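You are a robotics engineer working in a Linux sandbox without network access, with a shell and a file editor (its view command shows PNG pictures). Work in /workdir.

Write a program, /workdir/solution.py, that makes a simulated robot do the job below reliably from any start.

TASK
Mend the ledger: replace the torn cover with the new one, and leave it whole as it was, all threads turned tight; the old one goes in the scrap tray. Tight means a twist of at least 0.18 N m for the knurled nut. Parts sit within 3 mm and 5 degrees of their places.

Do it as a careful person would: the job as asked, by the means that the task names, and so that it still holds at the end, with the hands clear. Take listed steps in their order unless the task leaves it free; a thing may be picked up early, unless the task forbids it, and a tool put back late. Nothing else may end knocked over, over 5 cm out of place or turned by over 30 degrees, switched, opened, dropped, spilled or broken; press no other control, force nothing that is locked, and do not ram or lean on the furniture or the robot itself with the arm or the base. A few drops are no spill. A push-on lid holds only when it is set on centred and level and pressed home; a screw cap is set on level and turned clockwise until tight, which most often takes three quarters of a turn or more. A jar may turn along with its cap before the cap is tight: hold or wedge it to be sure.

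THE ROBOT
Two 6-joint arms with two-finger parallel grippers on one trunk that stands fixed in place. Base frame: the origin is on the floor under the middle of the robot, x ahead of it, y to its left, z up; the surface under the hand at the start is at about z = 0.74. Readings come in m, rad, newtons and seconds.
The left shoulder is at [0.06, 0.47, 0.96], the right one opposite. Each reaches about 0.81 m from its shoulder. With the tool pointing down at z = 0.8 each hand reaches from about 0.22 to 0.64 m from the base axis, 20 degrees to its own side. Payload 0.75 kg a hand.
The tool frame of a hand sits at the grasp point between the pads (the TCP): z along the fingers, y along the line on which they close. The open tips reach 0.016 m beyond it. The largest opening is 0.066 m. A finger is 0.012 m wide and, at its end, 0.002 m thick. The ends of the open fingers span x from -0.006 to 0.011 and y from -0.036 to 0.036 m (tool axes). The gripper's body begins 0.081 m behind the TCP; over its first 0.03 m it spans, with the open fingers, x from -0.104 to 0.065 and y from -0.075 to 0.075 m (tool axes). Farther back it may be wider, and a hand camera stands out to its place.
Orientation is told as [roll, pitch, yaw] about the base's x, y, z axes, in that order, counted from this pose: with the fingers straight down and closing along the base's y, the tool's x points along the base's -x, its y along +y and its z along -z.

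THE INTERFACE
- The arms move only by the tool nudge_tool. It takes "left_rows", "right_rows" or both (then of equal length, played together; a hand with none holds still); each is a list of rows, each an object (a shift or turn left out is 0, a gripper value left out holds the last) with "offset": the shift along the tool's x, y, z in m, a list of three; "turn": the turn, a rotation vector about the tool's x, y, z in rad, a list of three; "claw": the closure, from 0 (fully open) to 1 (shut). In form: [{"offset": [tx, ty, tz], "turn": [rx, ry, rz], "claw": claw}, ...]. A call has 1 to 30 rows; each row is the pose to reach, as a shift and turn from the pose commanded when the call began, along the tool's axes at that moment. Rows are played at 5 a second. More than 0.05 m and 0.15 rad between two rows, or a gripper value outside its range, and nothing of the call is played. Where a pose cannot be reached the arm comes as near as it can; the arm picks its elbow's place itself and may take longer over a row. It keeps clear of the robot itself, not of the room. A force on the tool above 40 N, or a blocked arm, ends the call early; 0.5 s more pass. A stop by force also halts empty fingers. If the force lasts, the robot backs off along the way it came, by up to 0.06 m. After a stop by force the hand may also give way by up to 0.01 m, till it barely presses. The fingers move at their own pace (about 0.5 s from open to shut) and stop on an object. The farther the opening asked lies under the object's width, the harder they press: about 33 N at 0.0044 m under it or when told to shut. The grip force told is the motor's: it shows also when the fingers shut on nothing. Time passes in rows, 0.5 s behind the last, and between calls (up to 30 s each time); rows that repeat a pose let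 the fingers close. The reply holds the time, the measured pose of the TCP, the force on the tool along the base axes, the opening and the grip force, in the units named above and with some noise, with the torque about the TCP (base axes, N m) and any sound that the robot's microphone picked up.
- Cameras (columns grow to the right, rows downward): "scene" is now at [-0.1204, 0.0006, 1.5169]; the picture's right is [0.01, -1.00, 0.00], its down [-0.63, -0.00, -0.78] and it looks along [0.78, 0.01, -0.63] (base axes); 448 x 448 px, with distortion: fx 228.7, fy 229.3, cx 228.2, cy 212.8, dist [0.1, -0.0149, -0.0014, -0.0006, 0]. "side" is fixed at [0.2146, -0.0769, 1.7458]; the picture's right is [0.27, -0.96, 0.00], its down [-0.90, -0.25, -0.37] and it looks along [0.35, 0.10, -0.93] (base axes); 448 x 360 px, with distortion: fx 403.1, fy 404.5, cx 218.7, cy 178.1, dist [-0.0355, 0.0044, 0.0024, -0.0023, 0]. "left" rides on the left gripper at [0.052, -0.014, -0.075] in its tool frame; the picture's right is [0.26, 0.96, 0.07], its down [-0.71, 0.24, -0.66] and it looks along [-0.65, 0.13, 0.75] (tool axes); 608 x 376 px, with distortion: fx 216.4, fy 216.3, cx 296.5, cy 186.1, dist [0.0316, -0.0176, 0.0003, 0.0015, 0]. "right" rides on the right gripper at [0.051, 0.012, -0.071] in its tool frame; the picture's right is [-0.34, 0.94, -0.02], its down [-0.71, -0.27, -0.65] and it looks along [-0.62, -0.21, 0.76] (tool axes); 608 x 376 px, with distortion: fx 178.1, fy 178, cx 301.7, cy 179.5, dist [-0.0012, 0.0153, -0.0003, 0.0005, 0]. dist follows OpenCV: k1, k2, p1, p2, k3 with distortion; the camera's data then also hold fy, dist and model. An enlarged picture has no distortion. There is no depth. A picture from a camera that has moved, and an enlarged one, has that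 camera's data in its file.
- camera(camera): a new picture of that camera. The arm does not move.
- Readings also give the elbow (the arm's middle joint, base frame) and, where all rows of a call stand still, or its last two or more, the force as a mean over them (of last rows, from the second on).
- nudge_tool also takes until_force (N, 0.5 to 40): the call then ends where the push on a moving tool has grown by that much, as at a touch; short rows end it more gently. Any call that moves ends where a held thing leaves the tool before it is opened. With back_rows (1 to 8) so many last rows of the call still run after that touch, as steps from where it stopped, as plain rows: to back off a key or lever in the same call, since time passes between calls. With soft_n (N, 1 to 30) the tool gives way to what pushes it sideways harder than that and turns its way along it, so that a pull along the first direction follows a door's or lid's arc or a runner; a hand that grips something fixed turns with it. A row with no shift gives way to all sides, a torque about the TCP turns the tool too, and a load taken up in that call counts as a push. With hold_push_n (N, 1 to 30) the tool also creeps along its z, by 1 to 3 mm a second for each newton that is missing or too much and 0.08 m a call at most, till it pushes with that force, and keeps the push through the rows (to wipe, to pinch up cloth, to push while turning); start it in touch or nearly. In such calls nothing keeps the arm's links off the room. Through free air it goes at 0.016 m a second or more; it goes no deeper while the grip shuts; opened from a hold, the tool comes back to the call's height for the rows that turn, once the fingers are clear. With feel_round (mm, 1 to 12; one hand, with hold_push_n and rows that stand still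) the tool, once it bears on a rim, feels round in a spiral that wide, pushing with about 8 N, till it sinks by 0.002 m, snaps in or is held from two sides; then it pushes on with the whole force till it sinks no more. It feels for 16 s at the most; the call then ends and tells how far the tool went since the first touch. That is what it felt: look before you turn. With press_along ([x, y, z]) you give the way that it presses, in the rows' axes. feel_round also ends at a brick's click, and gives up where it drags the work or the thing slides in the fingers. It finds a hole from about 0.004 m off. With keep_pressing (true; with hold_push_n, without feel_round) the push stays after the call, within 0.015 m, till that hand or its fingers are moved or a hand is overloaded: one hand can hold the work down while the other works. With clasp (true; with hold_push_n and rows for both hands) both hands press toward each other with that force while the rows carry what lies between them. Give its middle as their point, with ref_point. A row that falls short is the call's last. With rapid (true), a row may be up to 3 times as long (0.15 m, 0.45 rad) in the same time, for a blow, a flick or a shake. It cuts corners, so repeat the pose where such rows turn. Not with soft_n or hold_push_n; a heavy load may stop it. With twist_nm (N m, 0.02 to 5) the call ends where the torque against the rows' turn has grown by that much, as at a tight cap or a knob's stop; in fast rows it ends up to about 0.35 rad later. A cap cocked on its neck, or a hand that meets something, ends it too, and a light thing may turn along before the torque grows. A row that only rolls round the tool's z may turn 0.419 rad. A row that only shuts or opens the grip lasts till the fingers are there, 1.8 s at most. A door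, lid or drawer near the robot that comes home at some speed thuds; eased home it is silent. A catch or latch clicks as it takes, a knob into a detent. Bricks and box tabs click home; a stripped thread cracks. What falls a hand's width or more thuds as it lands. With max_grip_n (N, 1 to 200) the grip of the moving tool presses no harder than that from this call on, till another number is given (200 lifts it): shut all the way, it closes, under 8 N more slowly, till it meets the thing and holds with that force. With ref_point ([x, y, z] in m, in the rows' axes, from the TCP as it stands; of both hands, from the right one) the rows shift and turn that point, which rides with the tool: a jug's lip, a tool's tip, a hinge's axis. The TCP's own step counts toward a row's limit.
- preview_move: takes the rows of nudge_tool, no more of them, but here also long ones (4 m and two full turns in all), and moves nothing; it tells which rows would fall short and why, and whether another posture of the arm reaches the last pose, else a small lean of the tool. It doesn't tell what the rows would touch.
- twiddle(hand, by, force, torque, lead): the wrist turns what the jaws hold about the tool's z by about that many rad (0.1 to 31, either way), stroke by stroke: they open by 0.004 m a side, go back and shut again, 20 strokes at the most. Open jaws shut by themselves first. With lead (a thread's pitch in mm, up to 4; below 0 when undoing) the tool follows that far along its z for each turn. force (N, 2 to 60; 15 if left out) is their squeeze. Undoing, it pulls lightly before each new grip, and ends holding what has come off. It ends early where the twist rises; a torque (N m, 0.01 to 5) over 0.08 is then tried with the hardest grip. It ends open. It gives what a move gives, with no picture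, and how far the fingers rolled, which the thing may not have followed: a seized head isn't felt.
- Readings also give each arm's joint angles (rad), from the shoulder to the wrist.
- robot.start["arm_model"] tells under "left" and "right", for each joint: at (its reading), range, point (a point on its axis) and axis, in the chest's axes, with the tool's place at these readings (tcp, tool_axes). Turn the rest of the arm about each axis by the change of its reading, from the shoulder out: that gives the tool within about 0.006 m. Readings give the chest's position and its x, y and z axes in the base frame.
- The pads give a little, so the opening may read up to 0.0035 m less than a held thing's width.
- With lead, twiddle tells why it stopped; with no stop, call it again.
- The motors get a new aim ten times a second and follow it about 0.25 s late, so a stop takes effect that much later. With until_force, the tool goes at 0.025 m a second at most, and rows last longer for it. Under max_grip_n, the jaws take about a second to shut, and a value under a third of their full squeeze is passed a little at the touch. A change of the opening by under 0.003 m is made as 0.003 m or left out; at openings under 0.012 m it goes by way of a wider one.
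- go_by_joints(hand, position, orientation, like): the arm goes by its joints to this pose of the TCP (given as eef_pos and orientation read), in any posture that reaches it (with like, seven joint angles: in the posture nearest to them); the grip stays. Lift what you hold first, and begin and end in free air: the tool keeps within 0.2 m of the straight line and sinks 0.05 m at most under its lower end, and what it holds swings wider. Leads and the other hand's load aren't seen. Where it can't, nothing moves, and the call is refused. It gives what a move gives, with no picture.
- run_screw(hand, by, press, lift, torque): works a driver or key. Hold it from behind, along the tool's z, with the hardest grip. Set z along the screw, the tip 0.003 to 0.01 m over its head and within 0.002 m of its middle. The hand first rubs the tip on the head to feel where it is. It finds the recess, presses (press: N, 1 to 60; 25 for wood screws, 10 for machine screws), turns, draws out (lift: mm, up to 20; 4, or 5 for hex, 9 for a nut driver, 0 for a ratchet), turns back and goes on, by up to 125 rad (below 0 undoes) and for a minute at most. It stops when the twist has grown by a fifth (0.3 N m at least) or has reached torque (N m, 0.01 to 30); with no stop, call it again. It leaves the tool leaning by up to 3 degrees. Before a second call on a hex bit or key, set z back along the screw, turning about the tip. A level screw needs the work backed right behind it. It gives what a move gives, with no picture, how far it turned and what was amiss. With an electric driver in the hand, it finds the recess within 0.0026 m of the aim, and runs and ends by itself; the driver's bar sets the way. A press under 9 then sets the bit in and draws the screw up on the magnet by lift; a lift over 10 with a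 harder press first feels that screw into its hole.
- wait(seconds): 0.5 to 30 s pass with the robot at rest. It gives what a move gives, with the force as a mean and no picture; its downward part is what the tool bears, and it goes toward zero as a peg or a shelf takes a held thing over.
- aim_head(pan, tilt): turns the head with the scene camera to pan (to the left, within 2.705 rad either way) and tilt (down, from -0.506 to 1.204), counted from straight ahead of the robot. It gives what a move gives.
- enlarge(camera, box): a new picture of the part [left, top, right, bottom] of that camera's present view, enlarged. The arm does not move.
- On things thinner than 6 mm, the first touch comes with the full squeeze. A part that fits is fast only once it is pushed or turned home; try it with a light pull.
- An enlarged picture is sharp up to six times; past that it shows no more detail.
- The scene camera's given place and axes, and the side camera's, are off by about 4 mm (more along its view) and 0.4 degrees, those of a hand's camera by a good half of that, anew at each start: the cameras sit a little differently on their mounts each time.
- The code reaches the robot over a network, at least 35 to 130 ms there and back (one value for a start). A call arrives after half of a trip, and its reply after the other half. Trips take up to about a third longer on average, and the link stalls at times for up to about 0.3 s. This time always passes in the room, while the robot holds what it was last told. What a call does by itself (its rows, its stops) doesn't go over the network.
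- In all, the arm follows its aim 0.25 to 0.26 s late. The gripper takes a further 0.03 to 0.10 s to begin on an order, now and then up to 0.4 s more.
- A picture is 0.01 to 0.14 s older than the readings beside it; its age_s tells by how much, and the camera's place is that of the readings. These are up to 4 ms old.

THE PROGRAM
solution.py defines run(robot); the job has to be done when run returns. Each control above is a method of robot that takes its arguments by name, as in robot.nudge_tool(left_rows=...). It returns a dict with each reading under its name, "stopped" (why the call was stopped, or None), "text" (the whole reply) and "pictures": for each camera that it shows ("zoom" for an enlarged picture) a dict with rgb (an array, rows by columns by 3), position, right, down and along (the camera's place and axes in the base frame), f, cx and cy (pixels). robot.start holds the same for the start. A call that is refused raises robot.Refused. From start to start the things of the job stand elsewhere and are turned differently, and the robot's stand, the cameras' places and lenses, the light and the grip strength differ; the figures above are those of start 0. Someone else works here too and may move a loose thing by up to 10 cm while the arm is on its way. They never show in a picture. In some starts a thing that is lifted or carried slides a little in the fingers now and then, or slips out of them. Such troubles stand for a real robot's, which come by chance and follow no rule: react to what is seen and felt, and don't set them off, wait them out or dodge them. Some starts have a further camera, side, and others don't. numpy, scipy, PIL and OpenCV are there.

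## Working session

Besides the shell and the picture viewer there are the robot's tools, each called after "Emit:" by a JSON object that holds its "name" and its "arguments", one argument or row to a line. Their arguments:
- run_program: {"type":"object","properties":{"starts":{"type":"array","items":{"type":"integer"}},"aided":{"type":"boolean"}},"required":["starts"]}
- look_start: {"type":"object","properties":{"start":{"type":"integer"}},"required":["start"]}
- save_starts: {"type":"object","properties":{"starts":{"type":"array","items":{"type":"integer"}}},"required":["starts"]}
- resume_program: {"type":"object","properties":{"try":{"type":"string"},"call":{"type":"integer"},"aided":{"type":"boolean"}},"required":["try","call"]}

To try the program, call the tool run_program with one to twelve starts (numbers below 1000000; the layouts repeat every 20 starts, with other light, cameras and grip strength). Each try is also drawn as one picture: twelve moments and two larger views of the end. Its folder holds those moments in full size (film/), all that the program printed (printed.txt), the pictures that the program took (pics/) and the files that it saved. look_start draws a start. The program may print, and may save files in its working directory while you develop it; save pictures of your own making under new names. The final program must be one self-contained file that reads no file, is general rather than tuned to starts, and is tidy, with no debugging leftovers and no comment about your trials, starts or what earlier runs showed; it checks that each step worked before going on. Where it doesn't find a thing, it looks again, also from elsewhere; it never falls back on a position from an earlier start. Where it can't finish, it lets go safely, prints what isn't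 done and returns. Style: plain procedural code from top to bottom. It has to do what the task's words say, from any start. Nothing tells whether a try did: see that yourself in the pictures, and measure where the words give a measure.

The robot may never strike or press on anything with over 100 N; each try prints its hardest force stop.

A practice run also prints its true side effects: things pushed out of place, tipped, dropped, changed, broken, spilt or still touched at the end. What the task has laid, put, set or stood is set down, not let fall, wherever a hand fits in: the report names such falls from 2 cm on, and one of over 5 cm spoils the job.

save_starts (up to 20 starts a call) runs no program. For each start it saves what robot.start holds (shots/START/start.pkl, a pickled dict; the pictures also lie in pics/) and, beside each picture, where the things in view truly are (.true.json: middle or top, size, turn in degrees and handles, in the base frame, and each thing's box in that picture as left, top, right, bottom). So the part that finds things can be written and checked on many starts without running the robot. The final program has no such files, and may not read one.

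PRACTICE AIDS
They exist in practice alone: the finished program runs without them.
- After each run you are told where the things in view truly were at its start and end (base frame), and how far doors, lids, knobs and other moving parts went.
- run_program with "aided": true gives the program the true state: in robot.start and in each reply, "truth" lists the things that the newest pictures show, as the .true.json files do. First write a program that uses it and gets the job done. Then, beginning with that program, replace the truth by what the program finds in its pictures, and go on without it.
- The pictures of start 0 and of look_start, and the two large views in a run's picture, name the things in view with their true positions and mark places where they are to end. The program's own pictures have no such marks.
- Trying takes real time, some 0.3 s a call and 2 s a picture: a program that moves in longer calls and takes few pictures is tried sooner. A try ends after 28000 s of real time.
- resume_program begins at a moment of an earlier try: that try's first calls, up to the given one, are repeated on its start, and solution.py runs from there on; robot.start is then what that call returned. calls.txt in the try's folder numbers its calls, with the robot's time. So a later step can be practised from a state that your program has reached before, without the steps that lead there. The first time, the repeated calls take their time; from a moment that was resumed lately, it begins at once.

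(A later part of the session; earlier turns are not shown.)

```bash
cd /workdir/dev && cat src/d_arm.py src/e_motion.py src/f_find.py
```

```text
# ---------------------------------------------------------------- the arms

SHOULDER = {"left": np.array([0.06, 0.47, 0.96]), "right": np.array([0.06, -0.47, 0.96])}
UPPER_ARM = (0.05955, 0.0, 0.3)
FOREARM = 0.3
WRIST = 0.19974

# What separates a reading from the truth, each at its likely extent: the arm's footing (6),
# the joints' zeros (6), the sag of shoulder and elbow (2) and the camera's mount (6).
FLAW_SPREAD = np.array([0.01] * 3 + [0.006] * 3 + [0.012, 0.02, 0.02, 0.035, 0.035, 0.035]
                       + [0.01] * 2 + [0.002, 0.002, 0.004] + [0.004] * 3)
flaws = {hand: np.zeros(len(FLAW_SPREAD)) for hand in SHOULDER}
readings = {}


def tool_pose(hand, joints):
    return (pose_of(SHOULDER[hand], joints[0] * UP) @ about(y=joints[1])
            @ pose_of(UPPER_ARM, (0, joints[2], 0)) @ pose_of(FOREARM * UP, joints[3] * UP)
            @ about(y=joints[4]) @ pose_of(WRIST * UP, joints[5] * UP))


def wrist_from_shoulder(hand, pose):
    return pose[..., :3, 3] - WRIST * pose[..., :3, 2] - SHOULDER[hand]


def joints_for(hand, pose):
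    x, y, z = wrist_from_shoulder(hand, pose)
    upper, crook = norm(UPPER_ARM), np.arctan2(UPPER_ARM[0], UPPER_ARM[2])
    bend = np.arccos(min((x * x + y * y + z * z - upper ** 2 - FOREARM ** 2) / (2 * upper * FOREARM), 1))
    swing = np.arctan2(y, x)
    lean = np.arctan2(np.hypot(x, y), z) - np.arctan2(FOREARM * np.sin(bend), upper + FOREARM * np.cos(bend))
    rest = about(y=-lean - bend) @ about(z=-swing) @ pose
    side = np.copysign(1, readings[hand + "_joint angles"][5])
    return np.array([swing, lean - crook, bend + crook, np.arctan2(side * rest[1, 2], side * rest[0, 2]),
                     side * tilt_of(rest), np.arctan2(side * rest[2, 1], -side * rest[2, 0])])


def joint_flaws(flaw, joints):
    forearm = np.sin(joints[1] + joints[2])
    return flaw[6:12] + np.array([0, flaw[12] * (np.sin(joints[1] + 0.2) + 0.5 * forearm), flaw[13] * forearm, 0, 0, 0])


def true_pose(hand, read, flaw):
    joints = joints_for(hand, read)
    return pose_of(flaw[:3], flaw[3:6]) @ tool_pose(hand, joints + joint_flaws(flaw, joints))


def read_joints(hand, pose):
    """The joint readings at which the hand truly has this pose."""
    flaw = flaws[hand]
    joints = joints_for(hand, inv(pose_of(flaw[:3], flaw[3:6])) @ pose)
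    return joints - joint_flaws(flaw, joints - joint_flaws(flaw, joints))


def read_pose(hand):
    roll, pitch, yaw = readings[hand + "_orientation"]
    return at(*readings[hand + "_eef_pos"]) @ about(z=yaw) @ about(y=pitch) @ about(x=roll) @ DOWN


def hand_pose(hand):
    return true_pose(hand, read_pose(hand), flaws[hand])


def opening(hand):
    return readings[hand + "_gripper_width"]


def camera_pose(hand, view, flaw):
    return true_pose(hand, view["read"], flaw) @ view["mount"] @ pose_of(flaw[14:17], flaw[17:])


def hand_view(hand, picture):
    """A hand camera's picture at its true pose, with the fingers masked out."""
    view = view_of(picture)
    view["read"] = read_pose(hand)
    view["mount"] = inv(view["read"]) @ view["pose"]
    view["pose"] = camera_pose(hand, view, flaws[hand])
    finger = np.vstack([block(-0.008, 0.013, -0.002, 0.005, 0.018, 0.018),
                        block(-0.016, 0.021, -0.002, 0.04, -0.03, -0.07)])
    carriage = block(-0.02, 0.021, 0, 0.075, -0.055, -0.075)
    for corners in (finger, carriage):
        for side in (-1, 1):
            spots = pixels(view, (corners + (0, opening(hand) / 2, 0)) * (1, side, 1), view["mount"])
            cv2.fillConvexPoly(view["clear"], cv2.convexHull(spots.astype(np.int32)), 0)
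    return view


def sightings(view, names, shift, turn):
    """The edge points found in a view whose own pose is in doubt: on the things, and in the picture."""
    places, share, count = fit([view], names, freedom(view["pose"], [shift] * 3, [turn] * 3), place)
    if share < 0.42 or count < 20:
        return None
    edges = expected_edges(view, names, places)
    gaps, found = match_edges(view, edges, 3)
    return {"view": view, "share": share, "name": edges["name"], "normal": edges["normal"],
            "point": carry(place[names[0]] @ inv(places[names[0]]), edges["point"]),
            "spot": pixels(view, edges["point"]) + gaps[:, None] * edges["normal"],
            "weight": found * np.sqrt(0.1 * edges["weight"]) / edge_noise(edges)}


def solve_flaws(hand, seen, groups):
    """Find the arm's flaws and the things' places that explain all sightings at once."""
    splits = np.cumsum([len(FLAW_SPREAD)] + [len(ways) for _, ways in groups])

    def misses(unknowns):
        flaw, *amounts = np.split(unknowns, splits)
        motions = {name: np.eye(4) for name in place}
        for (names, ways), amount in zip(groups, amounts):
            motions = moved(motions, names, ways, amount)
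        result = []
        for sight in seen:
            points = sight["point"].copy()
            for name, motion in motions.items():
                points[sight["name"] == name] = carry(motion, points[sight["name"] == name])
            spots = pixels(sight["view"], points, camera_pose(hand, sight["view"], flaw * FLAW_SPREAD))
            result.append(((spots - sight["spot"]) * sight["normal"]).sum(1) * sight["weight"])
        return result

    def softened(unknowns):
        miss = np.concatenate(misses(unknowns))
        return np.r_[miss / (1 + (miss / 0.5) ** 2) ** 0.3, unknowns]

    unknowns = least_squares(softened, np.zeros(splits[-1]), ftol=1e-4, max_nfev=60).x
    flaw, *amounts = np.split(unknowns, splits)
    flaws[hand] = flaw * FLAW_SPREAD
    for (names, ways), amount in zip(groups, amounts):
        accept(moved(place, names, ways, amount))
    return [np.median(abs(miss[miss != 0])) for miss in misses(unknowns)]


# ---------------------------------------------------------------- moving

FRICTION = np.array([0.0035, 0.012, 0.009, 0.005, 0.003, 0.007])
STIFFNESS = np.array([120.0, 240.0, 200.0, 45.0, 45.0, 18.0])
FULL_OPENING = 0.066
command = {}
held = {}


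class Trouble(Exception):
    """A step has not worked."""


def act(control, **arguments):
    reply = control(**arguments)
    readings.update(reply)
    for hand, (name, in_hand) in held.items():
        place[name] = hand_pose(hand) @ in_hand
    return reply


def sag(joints):
    """How far its own weight bends the arm's joints past their aim."""
    forearm = np.sin(joints[1] + joints[2])
    return np.array([0, 0.0167 * (np.sin(joints[1] + 0.2) + 0.5 * forearm), 0.01 * forearm, 0, 0, 0])


def resting(hand, joints):
    """The command under which the arm rests at these joint readings."""
    return tool_pose(hand, joints - sag(joints))


def leverage(hand, joints):
    """How the tool shifts and turns with each joint."""
    now = tool_pose(hand, joints)
    nearby = [tool_pose(hand, joints + 0.001 * one) for one in np.eye(6)]
    return np.transpose([np.r_[near[:3, 3] - now[:3, 3], turn_of(near @ inv(now))] for near in nearby]) / 0.001


def note_command(hand, goal, stopped):
    """Keep track of the commanded pose. Any stop but one on torque is a setback."""
    command[hand] = resting(hand, joints_for(hand, read_pose(hand))) if stopped else goal
    if stopped and "torque" not in stopped:
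        raise Trouble(f"the {hand} hand was stopped: {stopped}")


def travel(robot, hand, pose):
    """Go through free air to a pose, roughly."""
    goal = resting(hand, read_joints(hand, pose))
    angles = Rotation.from_matrix((goal @ DOWN)[:3, :3]).as_euler("xyz")
    reply = act(robot.go_by_joints, hand=hand, position=goal[:3, 3].tolist(), orientation=angles.tolist())
    note_command(hand, goal, reply["stopped"])


def eased(hand, last, goal, halvings=5):
    """The rows from one pose to the next; where the wrist is nearly straight, its swing needs short ones."""
    if not halvings or abs(wrap(joints_for(hand, goal)[3] - joints_for(hand, last)[3])) < 0.22:
        return [goal]
    middle = between(last, goal, 0.5)
    return eased(hand, last, middle, halvings - 1) + eased(hand, middle, goal, halvings - 1)


def play(robot, hand, goals, claws, **options):
    """Command these poses row by row; tells why the rows were stopped, or None."""
    for first in range(0, len(goals), 30):
        steps = [inv(command[hand]) @ goal for goal in goals[first:first + 30]]
        rows = [{"offset": step[:3, 3].tolist(), "turn": turn_of(step).tolist()} for step in steps]
        for row, claw in zip(rows, claws[first:]):
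            if claw is not None:
                row["claw"] = claw
        reply = act(robot.nudge_tool, **{hand + "_rows": rows}, **options)
        note_command(hand, command[hand] @ steps[-1], reply["stopped"])
        if reply["stopped"]:
            return reply["stopped"]
        if "out of reach" in reply["text"] and norm((command[hand] - read_pose(hand))[:3, 3]) > 0.025:
            travel(robot, hand, hand_pose(hand))
            raise Trouble(f"the {hand} hand falls short of its aim")
    return None


def follow(robot, hand, path, push=(0, 0, 0), width=None, **options):
    """Run the joints along a path, each led by as much as its friction, its weight and the push hold it back.

    Given a width, the hand first stops pushing on whatever it touches and works its fingers.
    """
    path = np.array([joints_for(hand, read_pose(hand)), *path])
    claws = [] if width is None else [None, None, 1 - width / FULL_OPENING]
    goals = [resting(hand, path[0])] * len(claws)
    last = command[hand]
    for k, joints in enumerate(path):
        heading = path[min(k + 2, len(path) - 1)] - path[max(k - 2, 0)]
        lead = FRICTION * np.clip(heading / 0.0015, -1, 1) + push @ leverage(hand, joints)[:3] / STIFFNESS
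        goals += eased(hand, last, tool_pose(hand, joints + lead - sag(joints)))
        last = goals[-1]
    return play(robot, hand, goals, claws, **options)


def glide(robot, hand, *poses, pace=0.02, **options):
    """Move in straight lines through the poses, by pace metres a row."""
    path, last = [], hand_pose(hand)
    for pose in poses:
        step = inv(last) @ pose
        count = int(max(norm(step[:3, 3]) / pace, norm(turn_of(step)) / min(5 * pace, 0.1))) + 1
        path += [read_joints(hand, between(last, pose, (k + 1) / count)) for k in range(count)]
        last = pose
    return follow(robot, hand, path, **options)


def miss_of(hand, pose):
    now = hand_pose(hand)
    return np.r_[pose[:3, 3] - now[:3, 3], turn_of(pose @ inv(now))]


def creep(robot, hand, *poses, pace=0.003, **options):
    """Small moves that spare the arm's two stickiest joints, at the price of a slight lean."""
    joints = joints_for(hand, read_pose(hand))
    effect = leverage(hand, joints)[np.ix_([0, 1, 2, 5], [1, 3, 4, 5])]
    path, last = [], np.zeros(4)
    for pose in poses:
        miss = miss_of(hand, pose)[[0, 1, 2, 5]]
        for step in np.linspace(last, miss, int(norm((miss - last)[:3]) / pace) + 2)[1:]:
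            path.append(joints + np.insert(np.linalg.solve(effect, step), [0, 1], 0))
        last = miss
    return follow(robot, hand, path, **options)


def settle(robot, hand, pose, within=0.001):
    """Creep up to a pose till the hand is close enough."""
    for _ in range(4):
        if norm(miss_of(hand, pose)[:3] * (1, 1, 0.7)) > within:
            creep(robot, hand, pose)


def set_opening(robot, hand, width):
    follow(robot, hand, [], width=width, max_grip_n=200)


def facing(hand, spot):
    """The hand straight down at a spot, with its last joint in the middle."""
    x, y, _ = spot - SHOULDER[hand]
    return at(*spot) @ about(z=np.arctan2(y, x)) @ DOWN


def withdraw(robot, hand):
    """Lift a hand clear of everything on the table."""
    low = table["height"] + 0.12 - hand_pose(hand)[2, 3]
    if low > 0.015:
        glide(robot, hand, at(z=low) @ hand_pose(hand), pace=0.012)


def park(robot, hand):
    withdraw(robot, hand)
    travel(robot, hand, facing(hand, SHOULDER[hand] * (1, 1.1, 1) + (0.22, 0, 0.08)))

# ---------------------------------------------------------------- finding things

CELL = 0.004
MAP_CORNER = np.array([0.16, -0.72])
MAP_SHAPE = (180, 360)
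table = {"height": 0.74, "scene fix": np.eye(4)}
whole_views = {}


def corners_of(names, places=place):
    return np.vstack([carry(places[name], corners * size[name]) for name in names for corners, _, _ in SHAPES[name]])


def snap(robot, camera, points=None):
    """A new view from a camera; given some points, enlarged around those."""
    if points is None:
        picture = robot.camera(camera=camera)["pictures"][camera]
    else:
        whole = whole_views[camera]
        pose = None if camera == "scene" else camera_pose(camera, {**whole, "read": read_pose(camera)}, flaws[camera])
        spots, frame = pixels(whole, points, pose), np.array(whole["clear"].shape[::-1])
        half = frame * np.clip((0.58 * np.ptp(spots, axis=0) / frame).max() + 0.01, 1 / 12, 1 / 2)
        middle = np.clip((spots.min(0) + spots.max(0)) / 2, half, frame - half)
        box = [int(edge) for edge in np.r_[middle - half, middle + half]]
        picture = robot.enlarge(camera=camera, box=box)["pictures"]["zoom"]
    if camera == "scene":
        view = view_of(picture)
        view["pose"] = table["scene fix"] @ view["pose"]
    else:
        view = hand_view(camera, picture)
    if points is None:
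        whole_views[camera] = view
    return view


def paint(image, ring, value):
    cells = (shadow(ring, table["view"]["pose"][:3, 3], table["height"]) - MAP_CORNER) / CELL
    cv2.fillConvexPoly(image, np.rint(cells[:, ::-1]).astype(np.int32), value)


def survey(robot):
    """Join two scene pictures into a view straight down, and map its colours against the bare table's."""
    whole = snap(robot, "scene")
    eye = whole["pose"][:3, 3]
    cells = (np.stack(np.indices(np.multiply(MAP_SHAPE, 2)), -1) - 0.5) * CELL / 2 + MAP_CORNER
    points = np.dstack([cells, np.full(cells.shape[:2], table["height"])])
    colours = sample(whole["tone"], pixels(whole, points))
    x, y = cells[..., 0] - 0.5, cells[..., 1]
    middle = (abs(x) < 0.14) & (abs(y) < 0.55)
    for side in (y < 0, y >= 0):
        view = snap(robot, "scene", points[middle & side])
        spots = pixels(view, points)
        sharp, inside = sample(view["tone"], spots), side & (sample(view["clear"], spots) > 0.99)
        colours[inside] = sharp[inside] + np.median((colours - sharp)[inside & middle], 0)
    focal = 2 * (eye[2] - table["height"]) / CELL
    cy, cx = 2 * (eye[:2] - MAP_CORNER) / CELL + 0.5
    view = view_of({"rgb": np.exp(colours) - 15, "position": eye, "right": (0, 1, 0), "down": (1, 0, 0),
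                    "along": -UP, "f": focal, "cx": cx, "cy": cy})
    terms = np.dstack([x ** 0, x, y, x * y, y * y])
    shade = np.median(colours[middle], 0)
    for limit in (0.3, 0.2, 0.12):
        bare = middle & (norm(colours - shade) < limit)
        shade = terms @ np.linalg.lstsq(terms[bare], colours[bare], rcond=None)[0]
    colours = cv2.resize(np.float32(colours - shade), MAP_SHAPE[::-1])
    bare = bare_table(colours, middle[::2, ::2])
    top = cv2.fillConvexPoly(np.zeros_like(bare), cv2.convexHull(cv2.findNonZero(bare)), 1)
    table.update(view=view, map=colours, bare=bare, top=cv2.dilate(top, np.ones((3, 3))))


def bare_table(colours, middle):
    """The wide, smooth patches of the table's own colour."""
    soft = cv2.blur(colours, (3, 3))
    light = soft.mean(-1)
    smooth = norm(cv2.morphologyEx(soft, cv2.MORPH_GRADIENT, np.ones((3, 3)))) < 0.2
    plain = np.uint8(smooth & (norm(soft - light[..., None]) < 0.18) & (abs(light + 0.08) < 0.3))
    _, patches, stats, _ = cv2.connectedComponentsWithStats(cv2.erode(plain, np.ones((3, 3))))
    wide = [k for k in np.unique(patches[middle]) if k and stats[k, cv2.CC_STAT_AREA] > 150
            and norm(np.median(soft[patches == k], 0)) < 0.25]
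    return cv2.dilate(np.uint8(np.isin(patches, wide)), np.ones((5, 5)))


def likely_poses(layout, above):
    """Where on the map the edges of a set of things show best, leaving out what the things above hide."""
    view, home = table["view"], np.array([0.5, 0.0])
    shown = np.ones(MAP_SHAPE, np.float32)
    for _, ring, _, _ in outlines({name: place[name] for name in above}, view["pose"][:3, 3]):
        paint(shown, ring, 0)
    shown = cv2.erode(shown, np.ones((3, 3)))
    votes, found = {}, []
    for yaw in np.arange(0, 2 * np.pi, np.pi / 36):
        places = {name: at(*home, table["height"]) @ about(z=yaw) @ pose for name, pose in layout.items()}
        edges = expected_edges(view, layout, places)
        cells = np.rint((home - shadow(edges["point"], view["pose"][:3, 3], table["height"])) / CELL).astype(int)
        score = np.zeros(MAP_SHAPE, np.float32)
        for cell, normal, wanted, weight in zip(cells, edges["normal"], edges["change"], edges["weight"]):
            across = np.rint(1.3 * normal[::-1]).astype(int)
            key = (*across, *wanted)
            if key not in votes:
                change = np.roll(table["map"], -across, (0, 1)) - np.roll(table["map"], across, (0, 1))
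                votes[key] = (cv2.blur(cv2.dilate(likeness(change, wanted), np.ones((3, 3))), (3, 3)) - 0.4) * shown
            score += np.roll(votes[key], cell, (0, 1)) * np.float32(weight ** 0.5)
        middle = corners_of(layout, places)[:8, :2].mean(0)
        score *= np.roll(table["top"], np.rint((home - middle) / CELL).astype(int), (0, 1))
        peaks = np.argwhere((score == cv2.dilate(score, np.ones((11, 11)))) & (score > 0.01 * len(cells)))
        found += [(score[tuple(cell)] / len(cells), *(MAP_CORNER + cell * CELL), yaw) for cell in peaks]
    poses = []
    for _, x, y, yaw in sorted(found, reverse=True)[:200]:
        if all(norm(pose[:2, 3] - (x, y)) + 0.1 * abs(wrap(yaw - yaw_of(pose))) > 0.035 for pose in poses):
            poses.append(at(x, y, table["height"]) @ about(z=yaw))
    return poses[:20]


def hue_error(names, places):
    """How far the map's hues are from those that these things would show."""
    model = np.zeros(MAP_SHAPE + (4,), np.float32)
    for name, ring, colour, _ in outlines(places, table["view"]["pose"][:3, 3]):
        paint(model, ring, [*(colour - tone(GREY)).tolist(), float(name in names)])
    error = (model[..., :3] - table["map"])[model[..., 3] > 0]
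    return norm(error - error.mean(1, keepdims=True)).mean() if len(error) else 1.0


def close_view(robot, name, pose):
    """An enlarged scene picture of a thing, without what the tray's walls hide of it."""
    view = snap(robot, "scene", carry(pose, block(-0.135, 0.135, -0.11, 0.11, 0, 0.05) + SHAPES[name][0][0].mean(0)))
    if name == "torn" and "tray" in place:
        spots = pixels(view, corners_of(["tray"])).astype(np.int32)
        for wall in ([0, 1, 3, 2], [4, 5, 7, 6], [0, 1, 5, 4], [2, 3, 7, 6]):
            cv2.fillConvexPoly(view["clear"], spots[wall], 0)
        view["clear"] = cv2.erode(view["clear"], np.ones((9, 9)))
    return view


def search(robot, layout, above=(), rise=0.004, lean=0.015, stretches=()):
    """Find a rigid set of things anywhere on the surveyed table, and confirm it close up."""
    names, known = list(layout), place.get(next(iter(layout)))
    twin = place.get({"torn": "new", "new": "torn"}.get(names[0]))

    def refined(view, pose, doubt, yaw=0.0, extent=1.0):
        places = {name: pose @ inv(layout[names[0]]) @ layout[name] for name in names}
        middle = at(*corners_of(names[:1], places)[:8].mean(0)[:2], pose[2, 3]) @ about(z=yaw_of(pose))
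        places = {name: middle @ about(z=yaw) @ inv(middle) @ places[name] for name in names}
        sight = np.eye(4)
        sight[:3, 2] = view["pose"][:3, 3] - middle[:3, 3]
        ways = freedom(middle, (doubt, doubt, 0), (lean, lean, 8 * doubt), stretches) + freedom(sight, (0, 0, rise))
        places, share, count = fit([view], names, np.multiply(ways, extent), {**place, **places})
        found, hue = places[names[0]], hue_error(names, places)
        turned = known is not None and known[:3, 0] @ found[:3, 0] < -0.2
        mistaken = twin is not None and norm(twin[:3, 3] - found[:3, 3]) < 0.03
        wrong = turned or mistaken or count < 8 or hue > 0.5
        return {"merit": (share - 0.2 - hue) * np.sqrt(count) - 10 * wrong, "places": places, "view": view,
                "share": share * (not wrong), "pose": found}

    def ranked(tries):
        return sorted(tries, key=lambda entry: -entry["merit"])

    def candidates():
        if known is not None:
            yield at(*known[:2, 3], min(known[2, 3], table["height"] + rise)) @ about(z=yaw_of(known))
        poses = likely_poses(layout, above)
        tries = [refined(table["view"], pose, 0.008) for pose in poses]
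        tries += [refined(table["view"], pose, 0.004) for pose in poses[:6]]
        yield from (entry["pose"] for entry in ranked(tries)[:3])

    best = {"merit": -np.inf, "share": 0}
    for pose in candidates():
        view = close_view(robot, names[0], pose)
        tries = [refined(view, pose, doubt, yaw) for doubt in (0.002, 0.005) for yaw in (0, np.pi)]
        for extent in (0.6, 0.3):
            tries.append(refined(view, ranked(tries)[0]["pose"], 0.003, extent=extent))
        best = ranked([best] + tries)[0]
        if best["share"] > 0.72:
            break
    if best["share"] < 0.52:
        return None
    accept(best["places"])
    return best["view"]


def on_ledger(name):
    """The pose of a part of the whole ledger in the ledger's frame."""
    scale = size["ledger"][0]
    if name in ("torn", "new"):
        return at(z=scale * BLOCK_TOP)
    if name == "ledger":
        return at()
    return at(scale * POST_X[int(name[-1])], 0, scale * (BLOCK_TOP + SPINE_TOP))
```

```bash
cd /workdir/dev && cat src/g_calibrate.py src/h_handling.py src/i_room.py
```

```text
# ---------------------------------------------------------------- getting ready

book = ["ledger", "torn", "nut0", "nut1"]

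# Hand poses round a thing: outward, sideways, up, and then the turns about these axes.
VANTAGES = [(-0.02, 0, 0.15, 0, 0.2, 0), (0.02, 0, 0.08, 0, 0, 1.3), (0, -0.08, 0.09, -0.35, 0, 0.4),
            (-0.04, 0, 0.07, 0, -0.3, 0), (0, 0.08, 0.09, 0.35, 0, -0.4), (0.02, 0, 0.07, 0, 0, -1.3),
            (0.02, 0, 0.11, 0, 0, -2.6), (-0.02, 0, 0.09, 0, 0.35, 0), (-0.1, 0, 0.17, 0, 0.1, 0),
            (-0.02, 0.08, 0.11, -0.3, 0.15, -0.4), (-0.02, -0.08, 0.11, 0.3, 0.15, 0.4)]


def reach_of(hand, points):
    """How far points lie from a shoulder, seen from above."""
    return norm((points - carry(pose_of(flaws[hand][:3], flaws[hand][3:6]), SHOULDER[hand]))[..., :2])


def overreach(hand, pose):
    """How far the wrist would lie beyond the arm's easy reach."""
    return norm(wrist_from_shoulder(hand, inv(pose_of(flaws[hand][:3], flaws[hand][3:6])) @ pose)) - 0.585


def within_reach(hand, pose):
    inward = -unit(wrist_from_shoulder(hand, pose) * (1, 1, 0))
    return pose_of(1.1 * max(overreach(hand, pose), 0) * inward) @ pose


def steady_view(robot, hand):
    act(robot.wait, seconds=0.5)
    return snap(robot, hand)


def calibrate(robot, hand, spot, groups):
    """Look at the things from many sides to learn how the arm's readings are off."""
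    names = list(dict.fromkeys(name for members, _ in groups for name in members))
    middle = within_reach(hand, facing(hand, spot)) @ DOWN @ at(x=-0.03)
    views = []
    for x, y, z, roll, pitch, yaw in VANTAGES:
        travel(robot, hand, within_reach(hand, middle @ at(x, y, z) @ about(roll, pitch) @ about(z=yaw) @ DOWN))
        views.append(steady_view(robot, hand))
    flaws[hand] = np.zeros(len(FLAW_SPREAD))
    for shift, turn in ((0.008, 0.045), (0.002, 0.008)):
        for view in views:
            view["pose"] = camera_pose(hand, view, flaws[hand])
        seen = [sight for sight in (sightings(view, names, shift, turn) for view in views) if sight]
        if len(seen) < 7:
            return False
        misses = solve_flaws(hand, seen, groups)
    return sum(miss < 0.7 for miss in misses) >= 8


def find(robot, layout, above=(), **doubts):
    """Search the table for things, and again with the head turned if they don't show."""
    for pan in (None, -0.3, 0.3, 0.0):
        if pan is not None:
            act(robot.aim_head, pan=pan, tilt=0.9)
            survey(robot)
        view = search(robot, layout, above, **doubts)
        if view:
            return view
    raise Trouble(f"can't find the {LABELS[next(iter(layout))]}")


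def overview(robot):
    """Take the empty hands out of the scene camera's way and survey the table."""
    for hand in SHOULDER:
        if hand not in held:
            park(robot, hand)
    act(robot.aim_head, pan=0, tilt=0.9)
    survey(robot)


def ready_right(robot):
    """Find the ledger and the new cover, their size and the table's height, and calibrate the right arm."""
    place.clear()
    size.update({name: np.ones(3) for name in size})
    overview(robot)
    view = find(robot, {name: on_ledger(name) for name in book}, rise=0, stretches=[(0.04, 0.04, 0.04)])
    size["new"] = size["ledger"]
    find(robot, {"new": at()}, book, lean=0)
    both, before = book + ["new"], place["ledger"]
    groups = [(book, freedom(place["ledger"], (0.002, 0.002, 0.002), (0.01, 0.01, 0.005))),
              (["new"], freedom(place["new"], (0.003, 0.003, 0.003), (0, 0, 0.005))),
              (both, freedom(place["ledger"], stretches=[(0.012, 0.012, 0.012)]))]
    if not calibrate(robot, "right", carry(before, (0, 0, 0.06)), groups):
        raise Trouble("the right hand's pictures don't agree with each other")
    size.update(dict.fromkeys(["post0", "post1", "tip0", "tip1"], size["ledger"]))
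    table["height"] = place["new"][2, 3]
    table["home"] = on_table(place["ledger"])
    seen, _, _ = fit([view], book, freedom(place["ledger"], (0.005, 0.003, 0.007)), place)
    table["scene fix"] = place["ledger"] @ inv(seen["ledger"]) @ table["scene fix"]
    return True


def ready_left(robot):
    """Find the scrap tray and calibrate the left arm over it."""
    overview(robot)
    stretches = [(0.04, 0, 0), (0, 0.04, 0)]
    find(robot, {"tray": at()}, book + ["new"], rise=0, lean=0, stretches=stretches)
    groups = [(["tray"], freedom(place["tray"], (0.003, 0.003, 0.001), (0, 0, 0.01), np.divide(stretches, 4))),
              (book, freedom(place["ledger"], (0, 0, 0.0001)))]
    if not calibrate(robot, "left", carry(place["tray"], (0, 0, 0.07)) - (0, 0.05, 0), groups):
        raise Trouble("the left hand's pictures don't agree with each other")
    return True


def find_ledger(robot):
    find(robot, {name: on_ledger(name) for name in book}, rise=0.001, lean=0.01)
    place.update({name: on_table(place["ledger"]) @ on_ledger(name) for name in book})


def find_tray(robot):
    known = size["tray"]
    find(robot, {"tray": at()}, book, rise=0, lean=0, stretches=[(0.01, 0, 0), (0, 0.01, 0)])
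    size["tray"] = known


def find_cover(robot, name):
    """Find a loose cover, whatever it lies on; tells whether that is the bare table."""
    find(robot, {name: at(z=0.02)}, rise=0.02, lean=0.06)
    flat = place[name][2, 3] < table["height"] + 0.012 and tilt_of(place[name]) < 0.06
    if flat:
        place[name] = on_table(place[name])
    return flat


def brass_spots():
    """The nut-sized spots on the map that are yellower than what is round them, and by how much."""
    yellow = cv2.blur(table["map"] @ np.float32([0, 1.2, -1]), (5, 5))
    around = [np.roll(yellow, step, (0, 1)) for step in np.rint(drum(8, 0, 0)[::4, :2]).astype(int)]
    excess = yellow - np.maximum(np.sort(around, 0)[-3], 0)
    peaks = np.argwhere((excess == cv2.dilate(excess, np.ones((7, 7)))) & (excess > 0.25) & (table["top"] > 0))
    return [(np.r_[MAP_CORNER + CELL * cell, table["height"]], excess[tuple(cell)]) for cell in peaks]


def find_nut(name):
    """Find a loose nut on the table or on what lies there, most likely near where it was last."""
    eye = table["view"]["pose"][:3, 3]
    other = carry(place["nut1" if name == "nut0" else "nut0"], NUT_MIDDLE)
    heights = table["height"] + np.linspace(0.06, 0, 61)
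    found = []
    for point, excess in brass_spots():
        line = np.array([(*shadow(point, eye, height + NUT_TOP / 2), height) for height in heights])
        spot = line[np.argmax(height_under(line, ["ledger", "torn", "new"]) >= heights)]
        if norm(shadow(point, eye, other[2]) - other[:2]) > 0.018:
            found.append((np.log(excess) - 3 * norm(spot - place[name][:3, 3]), at(*spot)))
    if not found:
        raise Trouble(f"can't find the {LABELS[name]}")
    place[name] = max(found, key=lambda entry: entry[0])[1]

# ---------------------------------------------------------------- handling

CARRY_HEIGHT = 0.105
SPINE_OPENING = 0.047
NUT_GRIP = 0.0195
NUT_OPENING = 0.044
PADS = np.array([0.0027, 0.0, 0.0])


def look(robot, hand, names, rise=0.0005, lean=0.003, enough=0.45):
    """Check and correct the place of things in a new picture from the hand."""
    view = steady_view(robot, hand)
    middle = at(*corners_of(names).mean(0)) @ about(z=yaw_of(place[names[0]]))
    for wider, needed in ((1, enough), (3, 0.58)):
        ways = freedom(middle, (0.004 * wider, 0.004 * wider, rise), (lean, lean, 0.03 * wider))
        places, share, count = fit([view], names, ways, place)
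        if share > needed and count > 15:
            accept(places)
            return
    raise Trouble(f"the {LABELS[names[0]]} isn't where it was")


def brass_view(robot, points):
    """A close view from the right hand that shows only hues, which the glints on brass hardly change."""
    act(robot.wait, seconds=0.5)
    view = snap(robot, "right", points)
    view["tone"] += 5 - view["tone"].mean(-1, keepdims=True)
    for key in ("tone", "clear"):
        view[key] = cv2.resize(view[key], None, fx=1 / 3, fy=1 / 3, interpolation=cv2.INTER_AREA)
    view["focal"], view["middle"] = view["focal"] / 3, (view["middle"] - 1) / 3
    return view


def see_brass(robot, name, doubt=0.003):
    """Check and correct the place of a nut or a post in the right hand's view; its height only if that is far off."""
    margins = 1.5 * doubt * block(-1, 1, -1, 1, 0, 0)
    view = brass_view(robot, np.vstack([corners_of([name]) + margin for margin in margins]))
    places, share, count = fit([view], [name], freedom(place[name], (doubt, doubt, 0.002)), place)
    if share < 0.42 or count < 2.5:
        raise Trouble(f"the {LABELS[name]} isn't where it should be")
    rise = places[name][2, 3] - place[name][2, 3]
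    if name.startswith("nut"):
        place[name] = at(z=rise - np.clip(rise, -0.0025, 0.0018)) @ place[name]
    was, now = corners_of([name]).mean(0), corners_of([name], places).mean(0)
    for part in book if name in book else [name]:
        place[part] = at(*shadow(now, view["pose"][:3, 3], was[2]) - was[:2]) @ place[part]


def raised(pose, height=CARRY_HEIGHT):
    """The pose, at least this high over the table."""
    return at(z=max(table["height"] + height - pose[2, 3], 0)) @ pose


def move_over(robot, hand, pose):
    """Up, across and down to a pose."""
    if overreach(hand, raised(pose)) > 0.013:
        raise Trouble(f"the work lies beyond the {hand} hand's reach")
    if hand in held:
        glide(robot, hand, raised(hand_pose(hand)), raised(pose), pose, pace=0.016)
        return
    withdraw(robot, hand)
    travel(robot, hand, raised(pose, 0.13))
    glide(robot, hand, pose)


def note_grip(hand, name):
    held[hand] = (name, inv(hand_pose(hand)) @ place[name])


def grip(robot, hand, name):
    """Shut the fingers on a nut or a cover's spine."""
    set_opening(robot, hand, 0)
    check_grip(hand, name)
    note_grip(hand, name)


def has_grip(hand, name):
    width = (0.0258 if name.startswith("nut") else 0.0325) * size[name][0]
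    return abs(opening(hand) - width) < 0.004


def check_grip(hand, name):
    if not has_grip(hand, name):
        raise Trouble(f"the fingers don't have the {LABELS[name]}")


def let_go(robot, hand, width):
    held.pop(hand, None)
    set_opening(robot, hand, width)


def holding_at(hand, pose):
    """The hand's pose that gives what it holds this pose."""
    return pose @ inv(held[hand][1])


def nut_over(spot):
    """The right hand's pose that brings the underside of the nut in it to a spot."""
    return facing("right", spot) @ at(*-held["right"][1][:3, 3])


def touch_down(robot, hand, pose):
    """Lower the hand to a pose and on, till what it holds bears on something."""
    glide(robot, hand, at(z=0.006) @ pose, pace=0.008)
    for depth in np.arange(0.003, 0.016, 0.003):
        goal = at(z=-depth) @ pose
        creep(robot, hand, goal)
        if miss_of(hand, goal)[2] < -0.0022:
            follow(robot, hand, [])
            return
    raise Trouble(f"nothing bears the {LABELS[held[hand][0]]}")


def circle_down(robot, seat, first, last, radius, twist=0.0):
    """Sink from one height over a seat to another in widening circles, so that a hole finds its post."""
    turns = [at(share * radius * np.cos(k), share * radius * np.sin(k), first + share * (last - first))
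             @ seat @ about(z=twist * np.sin(0.6 * k)) for k, share in enumerate(np.linspace(0.15, 1, 22))]
    creep(robot, "right", *turns, at(z=last - 0.0005) @ seat, pace=0.004)


def roll_path(spot, angle, pace):
    """The right arm's joints as the last one turns to an angle and the wrist keeps the nut's axis at a spot."""
    pivot = held["right"][1][:3, 3] if "right" in held else PADS
    joints, start = joints_for("right", read_pose("right")), hand_pose("right")
    effect = leverage("right", joints)[:3, [1, 3, 4]]
    drift = spot - carry(start, pivot)
    drift[2] *= abs(drift[2]) > 0.0015
    turn, path = angle - joints[5], []
    for share in np.linspace(0, 1, int(abs(turn) / pace) + 2)[1:]:
        orbit = carry(start @ about(z=share * turn), pivot) - carry(start, pivot)
        shoulder, swing, pitch = np.linalg.solve(effect, share * drift - orbit)
        path.append(joints + (0, shoulder, 0, swing, pitch, share * turn))
    return path


def spin(robot, spot, angle, **options):
    return follow(robot, "right", roll_path(spot, angle, 0.36), rapid=True, **options)


# ---------------------------------------------------------------- room on the table

FINGER_ROOM = 0.062


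def footprint(name, pose):
    """Points spread over a thing's underside."""
    corners = SHAPES[name][0][0] * size[name]
    xs, ys, _ = np.linspace(corners.min(0), corners.max(0), 2 + int(np.ptp(corners) / 0.022)).T
    return carry(pose, [(x, y, 0) for x in xs for y in ys])


def gap_to(name, pose, points):
    """How far points lie from a thing's footprint; below zero inside it."""
    corners = SHAPES[name][0][0][:, :2] * size[name][:2]
    local = (points[..., :2] - pose[:2, 3]) @ level(pose)[:2, :2]
    beyond = np.maximum(corners.min(0) - local, local - corners.max(0))
    return norm(np.maximum(beyond, 0)) + np.minimum(beyond.max(-1), 0)


def height_under(points, names):
    """The height of the topmost of these things, or of the table, under each point."""
    heights = np.full(len(points), table["height"])
    for name in names:
        local = carry(inv(place[name]), points) / size[name]
        for corners, _, _ in SHAPES[name]:
            inside = ((local > corners.min(0)) & (local < corners.max(0)))[:, :2].all(1)
            heights = np.maximum(heights, inside * carry(place[name], corners * size[name])[:, 2].max())
    return heights


def map_room():
    """Map how far each spot is from the table's edge and from foreign things, and from these alone."""
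    known = np.zeros(MAP_SHAPE, np.uint8)
    for _, ring, _, _ in outlines(place, table["view"]["pose"][:3, 3]):
        paint(known, ring, 1)
    free = cv2.morphologyEx(table["bare"] | cv2.dilate(known, np.ones((9, 9))), cv2.MORPH_CLOSE, np.ones((5, 5)))
    before = np.uint8(np.cumsum(table["top"], 0) < 4)
    inside, outside = (cv2.distanceTransform(np.uint8(free & table["top"] == side), cv2.DIST_L2, 5) for side in (1, 0))
    table["room"] = CELL * (inside - outside)
    table["headroom"] = CELL * cv2.distanceTransform(free | before, cv2.DIST_L2, 5)


def mapped(key, points):
    cells = np.clip(np.rint((points[..., :2] - MAP_CORNER) / CELL), 0, np.subtract(MAP_SHAPE, 1)).astype(int)
    return table[key][cells[..., 0], cells[..., 1]]


def on_table(pose):
    return at(z=table["height"] - pose[2, 3]) @ level(pose)


def free_pose(hand, name, others, reach):
    """The nearest pose at which a thing lies on the table, within reach and at given gaps from the others."""
    middle = footprint(name, at()).mean(0)
    handles = [(x * size[name][0] * (name == "ledger"), 0, 0) for x in POST_X]
    steps = 0.03 * np.sinh(np.linspace(-3, 3, 51))
    shifts = np.stack(np.meshgrid(steps, steps, 0), -1).reshape(-1, 1, 3)
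    found = []
    for yaw in np.linspace(-0.42, 0.42, 13):
        pose = on_table(place[name]) @ at(*middle) @ about(z=yaw) @ at(*-middle)
        body, grips = footprint(name, pose) + shifts, carry(pose, handles) + shifts
        room = mapped("room", body.mean(1, keepdims=True))
        margins = [room - 0.06 - middle[1] * (name != "ledger") / 2, 10 * (room - 0.04),
                   mapped("headroom", body) - 0.01, mapped("headroom", grips) - 0.1,
                   reach - reach_of(hand, grips), reach_of(hand, grips) - 0.25]
        for other, there, gap in others:
            margins += [gap_to(other, there, body) - gap, gap_to(other, there, grips) - FINGER_ROOM - 0.006]
        lack = np.maximum(-np.transpose([margin.min(1) for margin in margins]), 0)
        cost = 30 * norm(lack) + np.hypot(norm(shifts[:, 0]), 0.1 * yaw)
        found.append((cost.min(), at(*shifts[cost.argmin(), 0]) @ pose))
    return min(found, key=lambda entry: entry[0])[1]


def neighbours(name):
    return [(other, place[other], 0.05 if other.startswith("nut") else 0.025) for other in place if other != name]


def set_down(robot, hand, pose):
    """Set what a hand holds on the table, with the hand straight over or under this pose."""
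    name, in_hand = held[hand]
    pose = at(z=table["height"] - corners_of([name], {name: pose @ in_hand})[:, 2].min()) @ pose
    move_over(robot, hand, at(z=0.02) @ pose)
    touch_down(robot, hand, pose)
    let_go(robot, hand, NUT_OPENING)


def lay_aside(robot, hand):
    """Set what a hand holds down on the nearest free spot."""
    name = held[hand][0]
    spot = free_pose(hand, name, neighbours(name), 0.53)
    set_down(robot, hand, nut_over(spot[:3, 3]) if name.startswith("nut") else holding_at(hand, spot))
```

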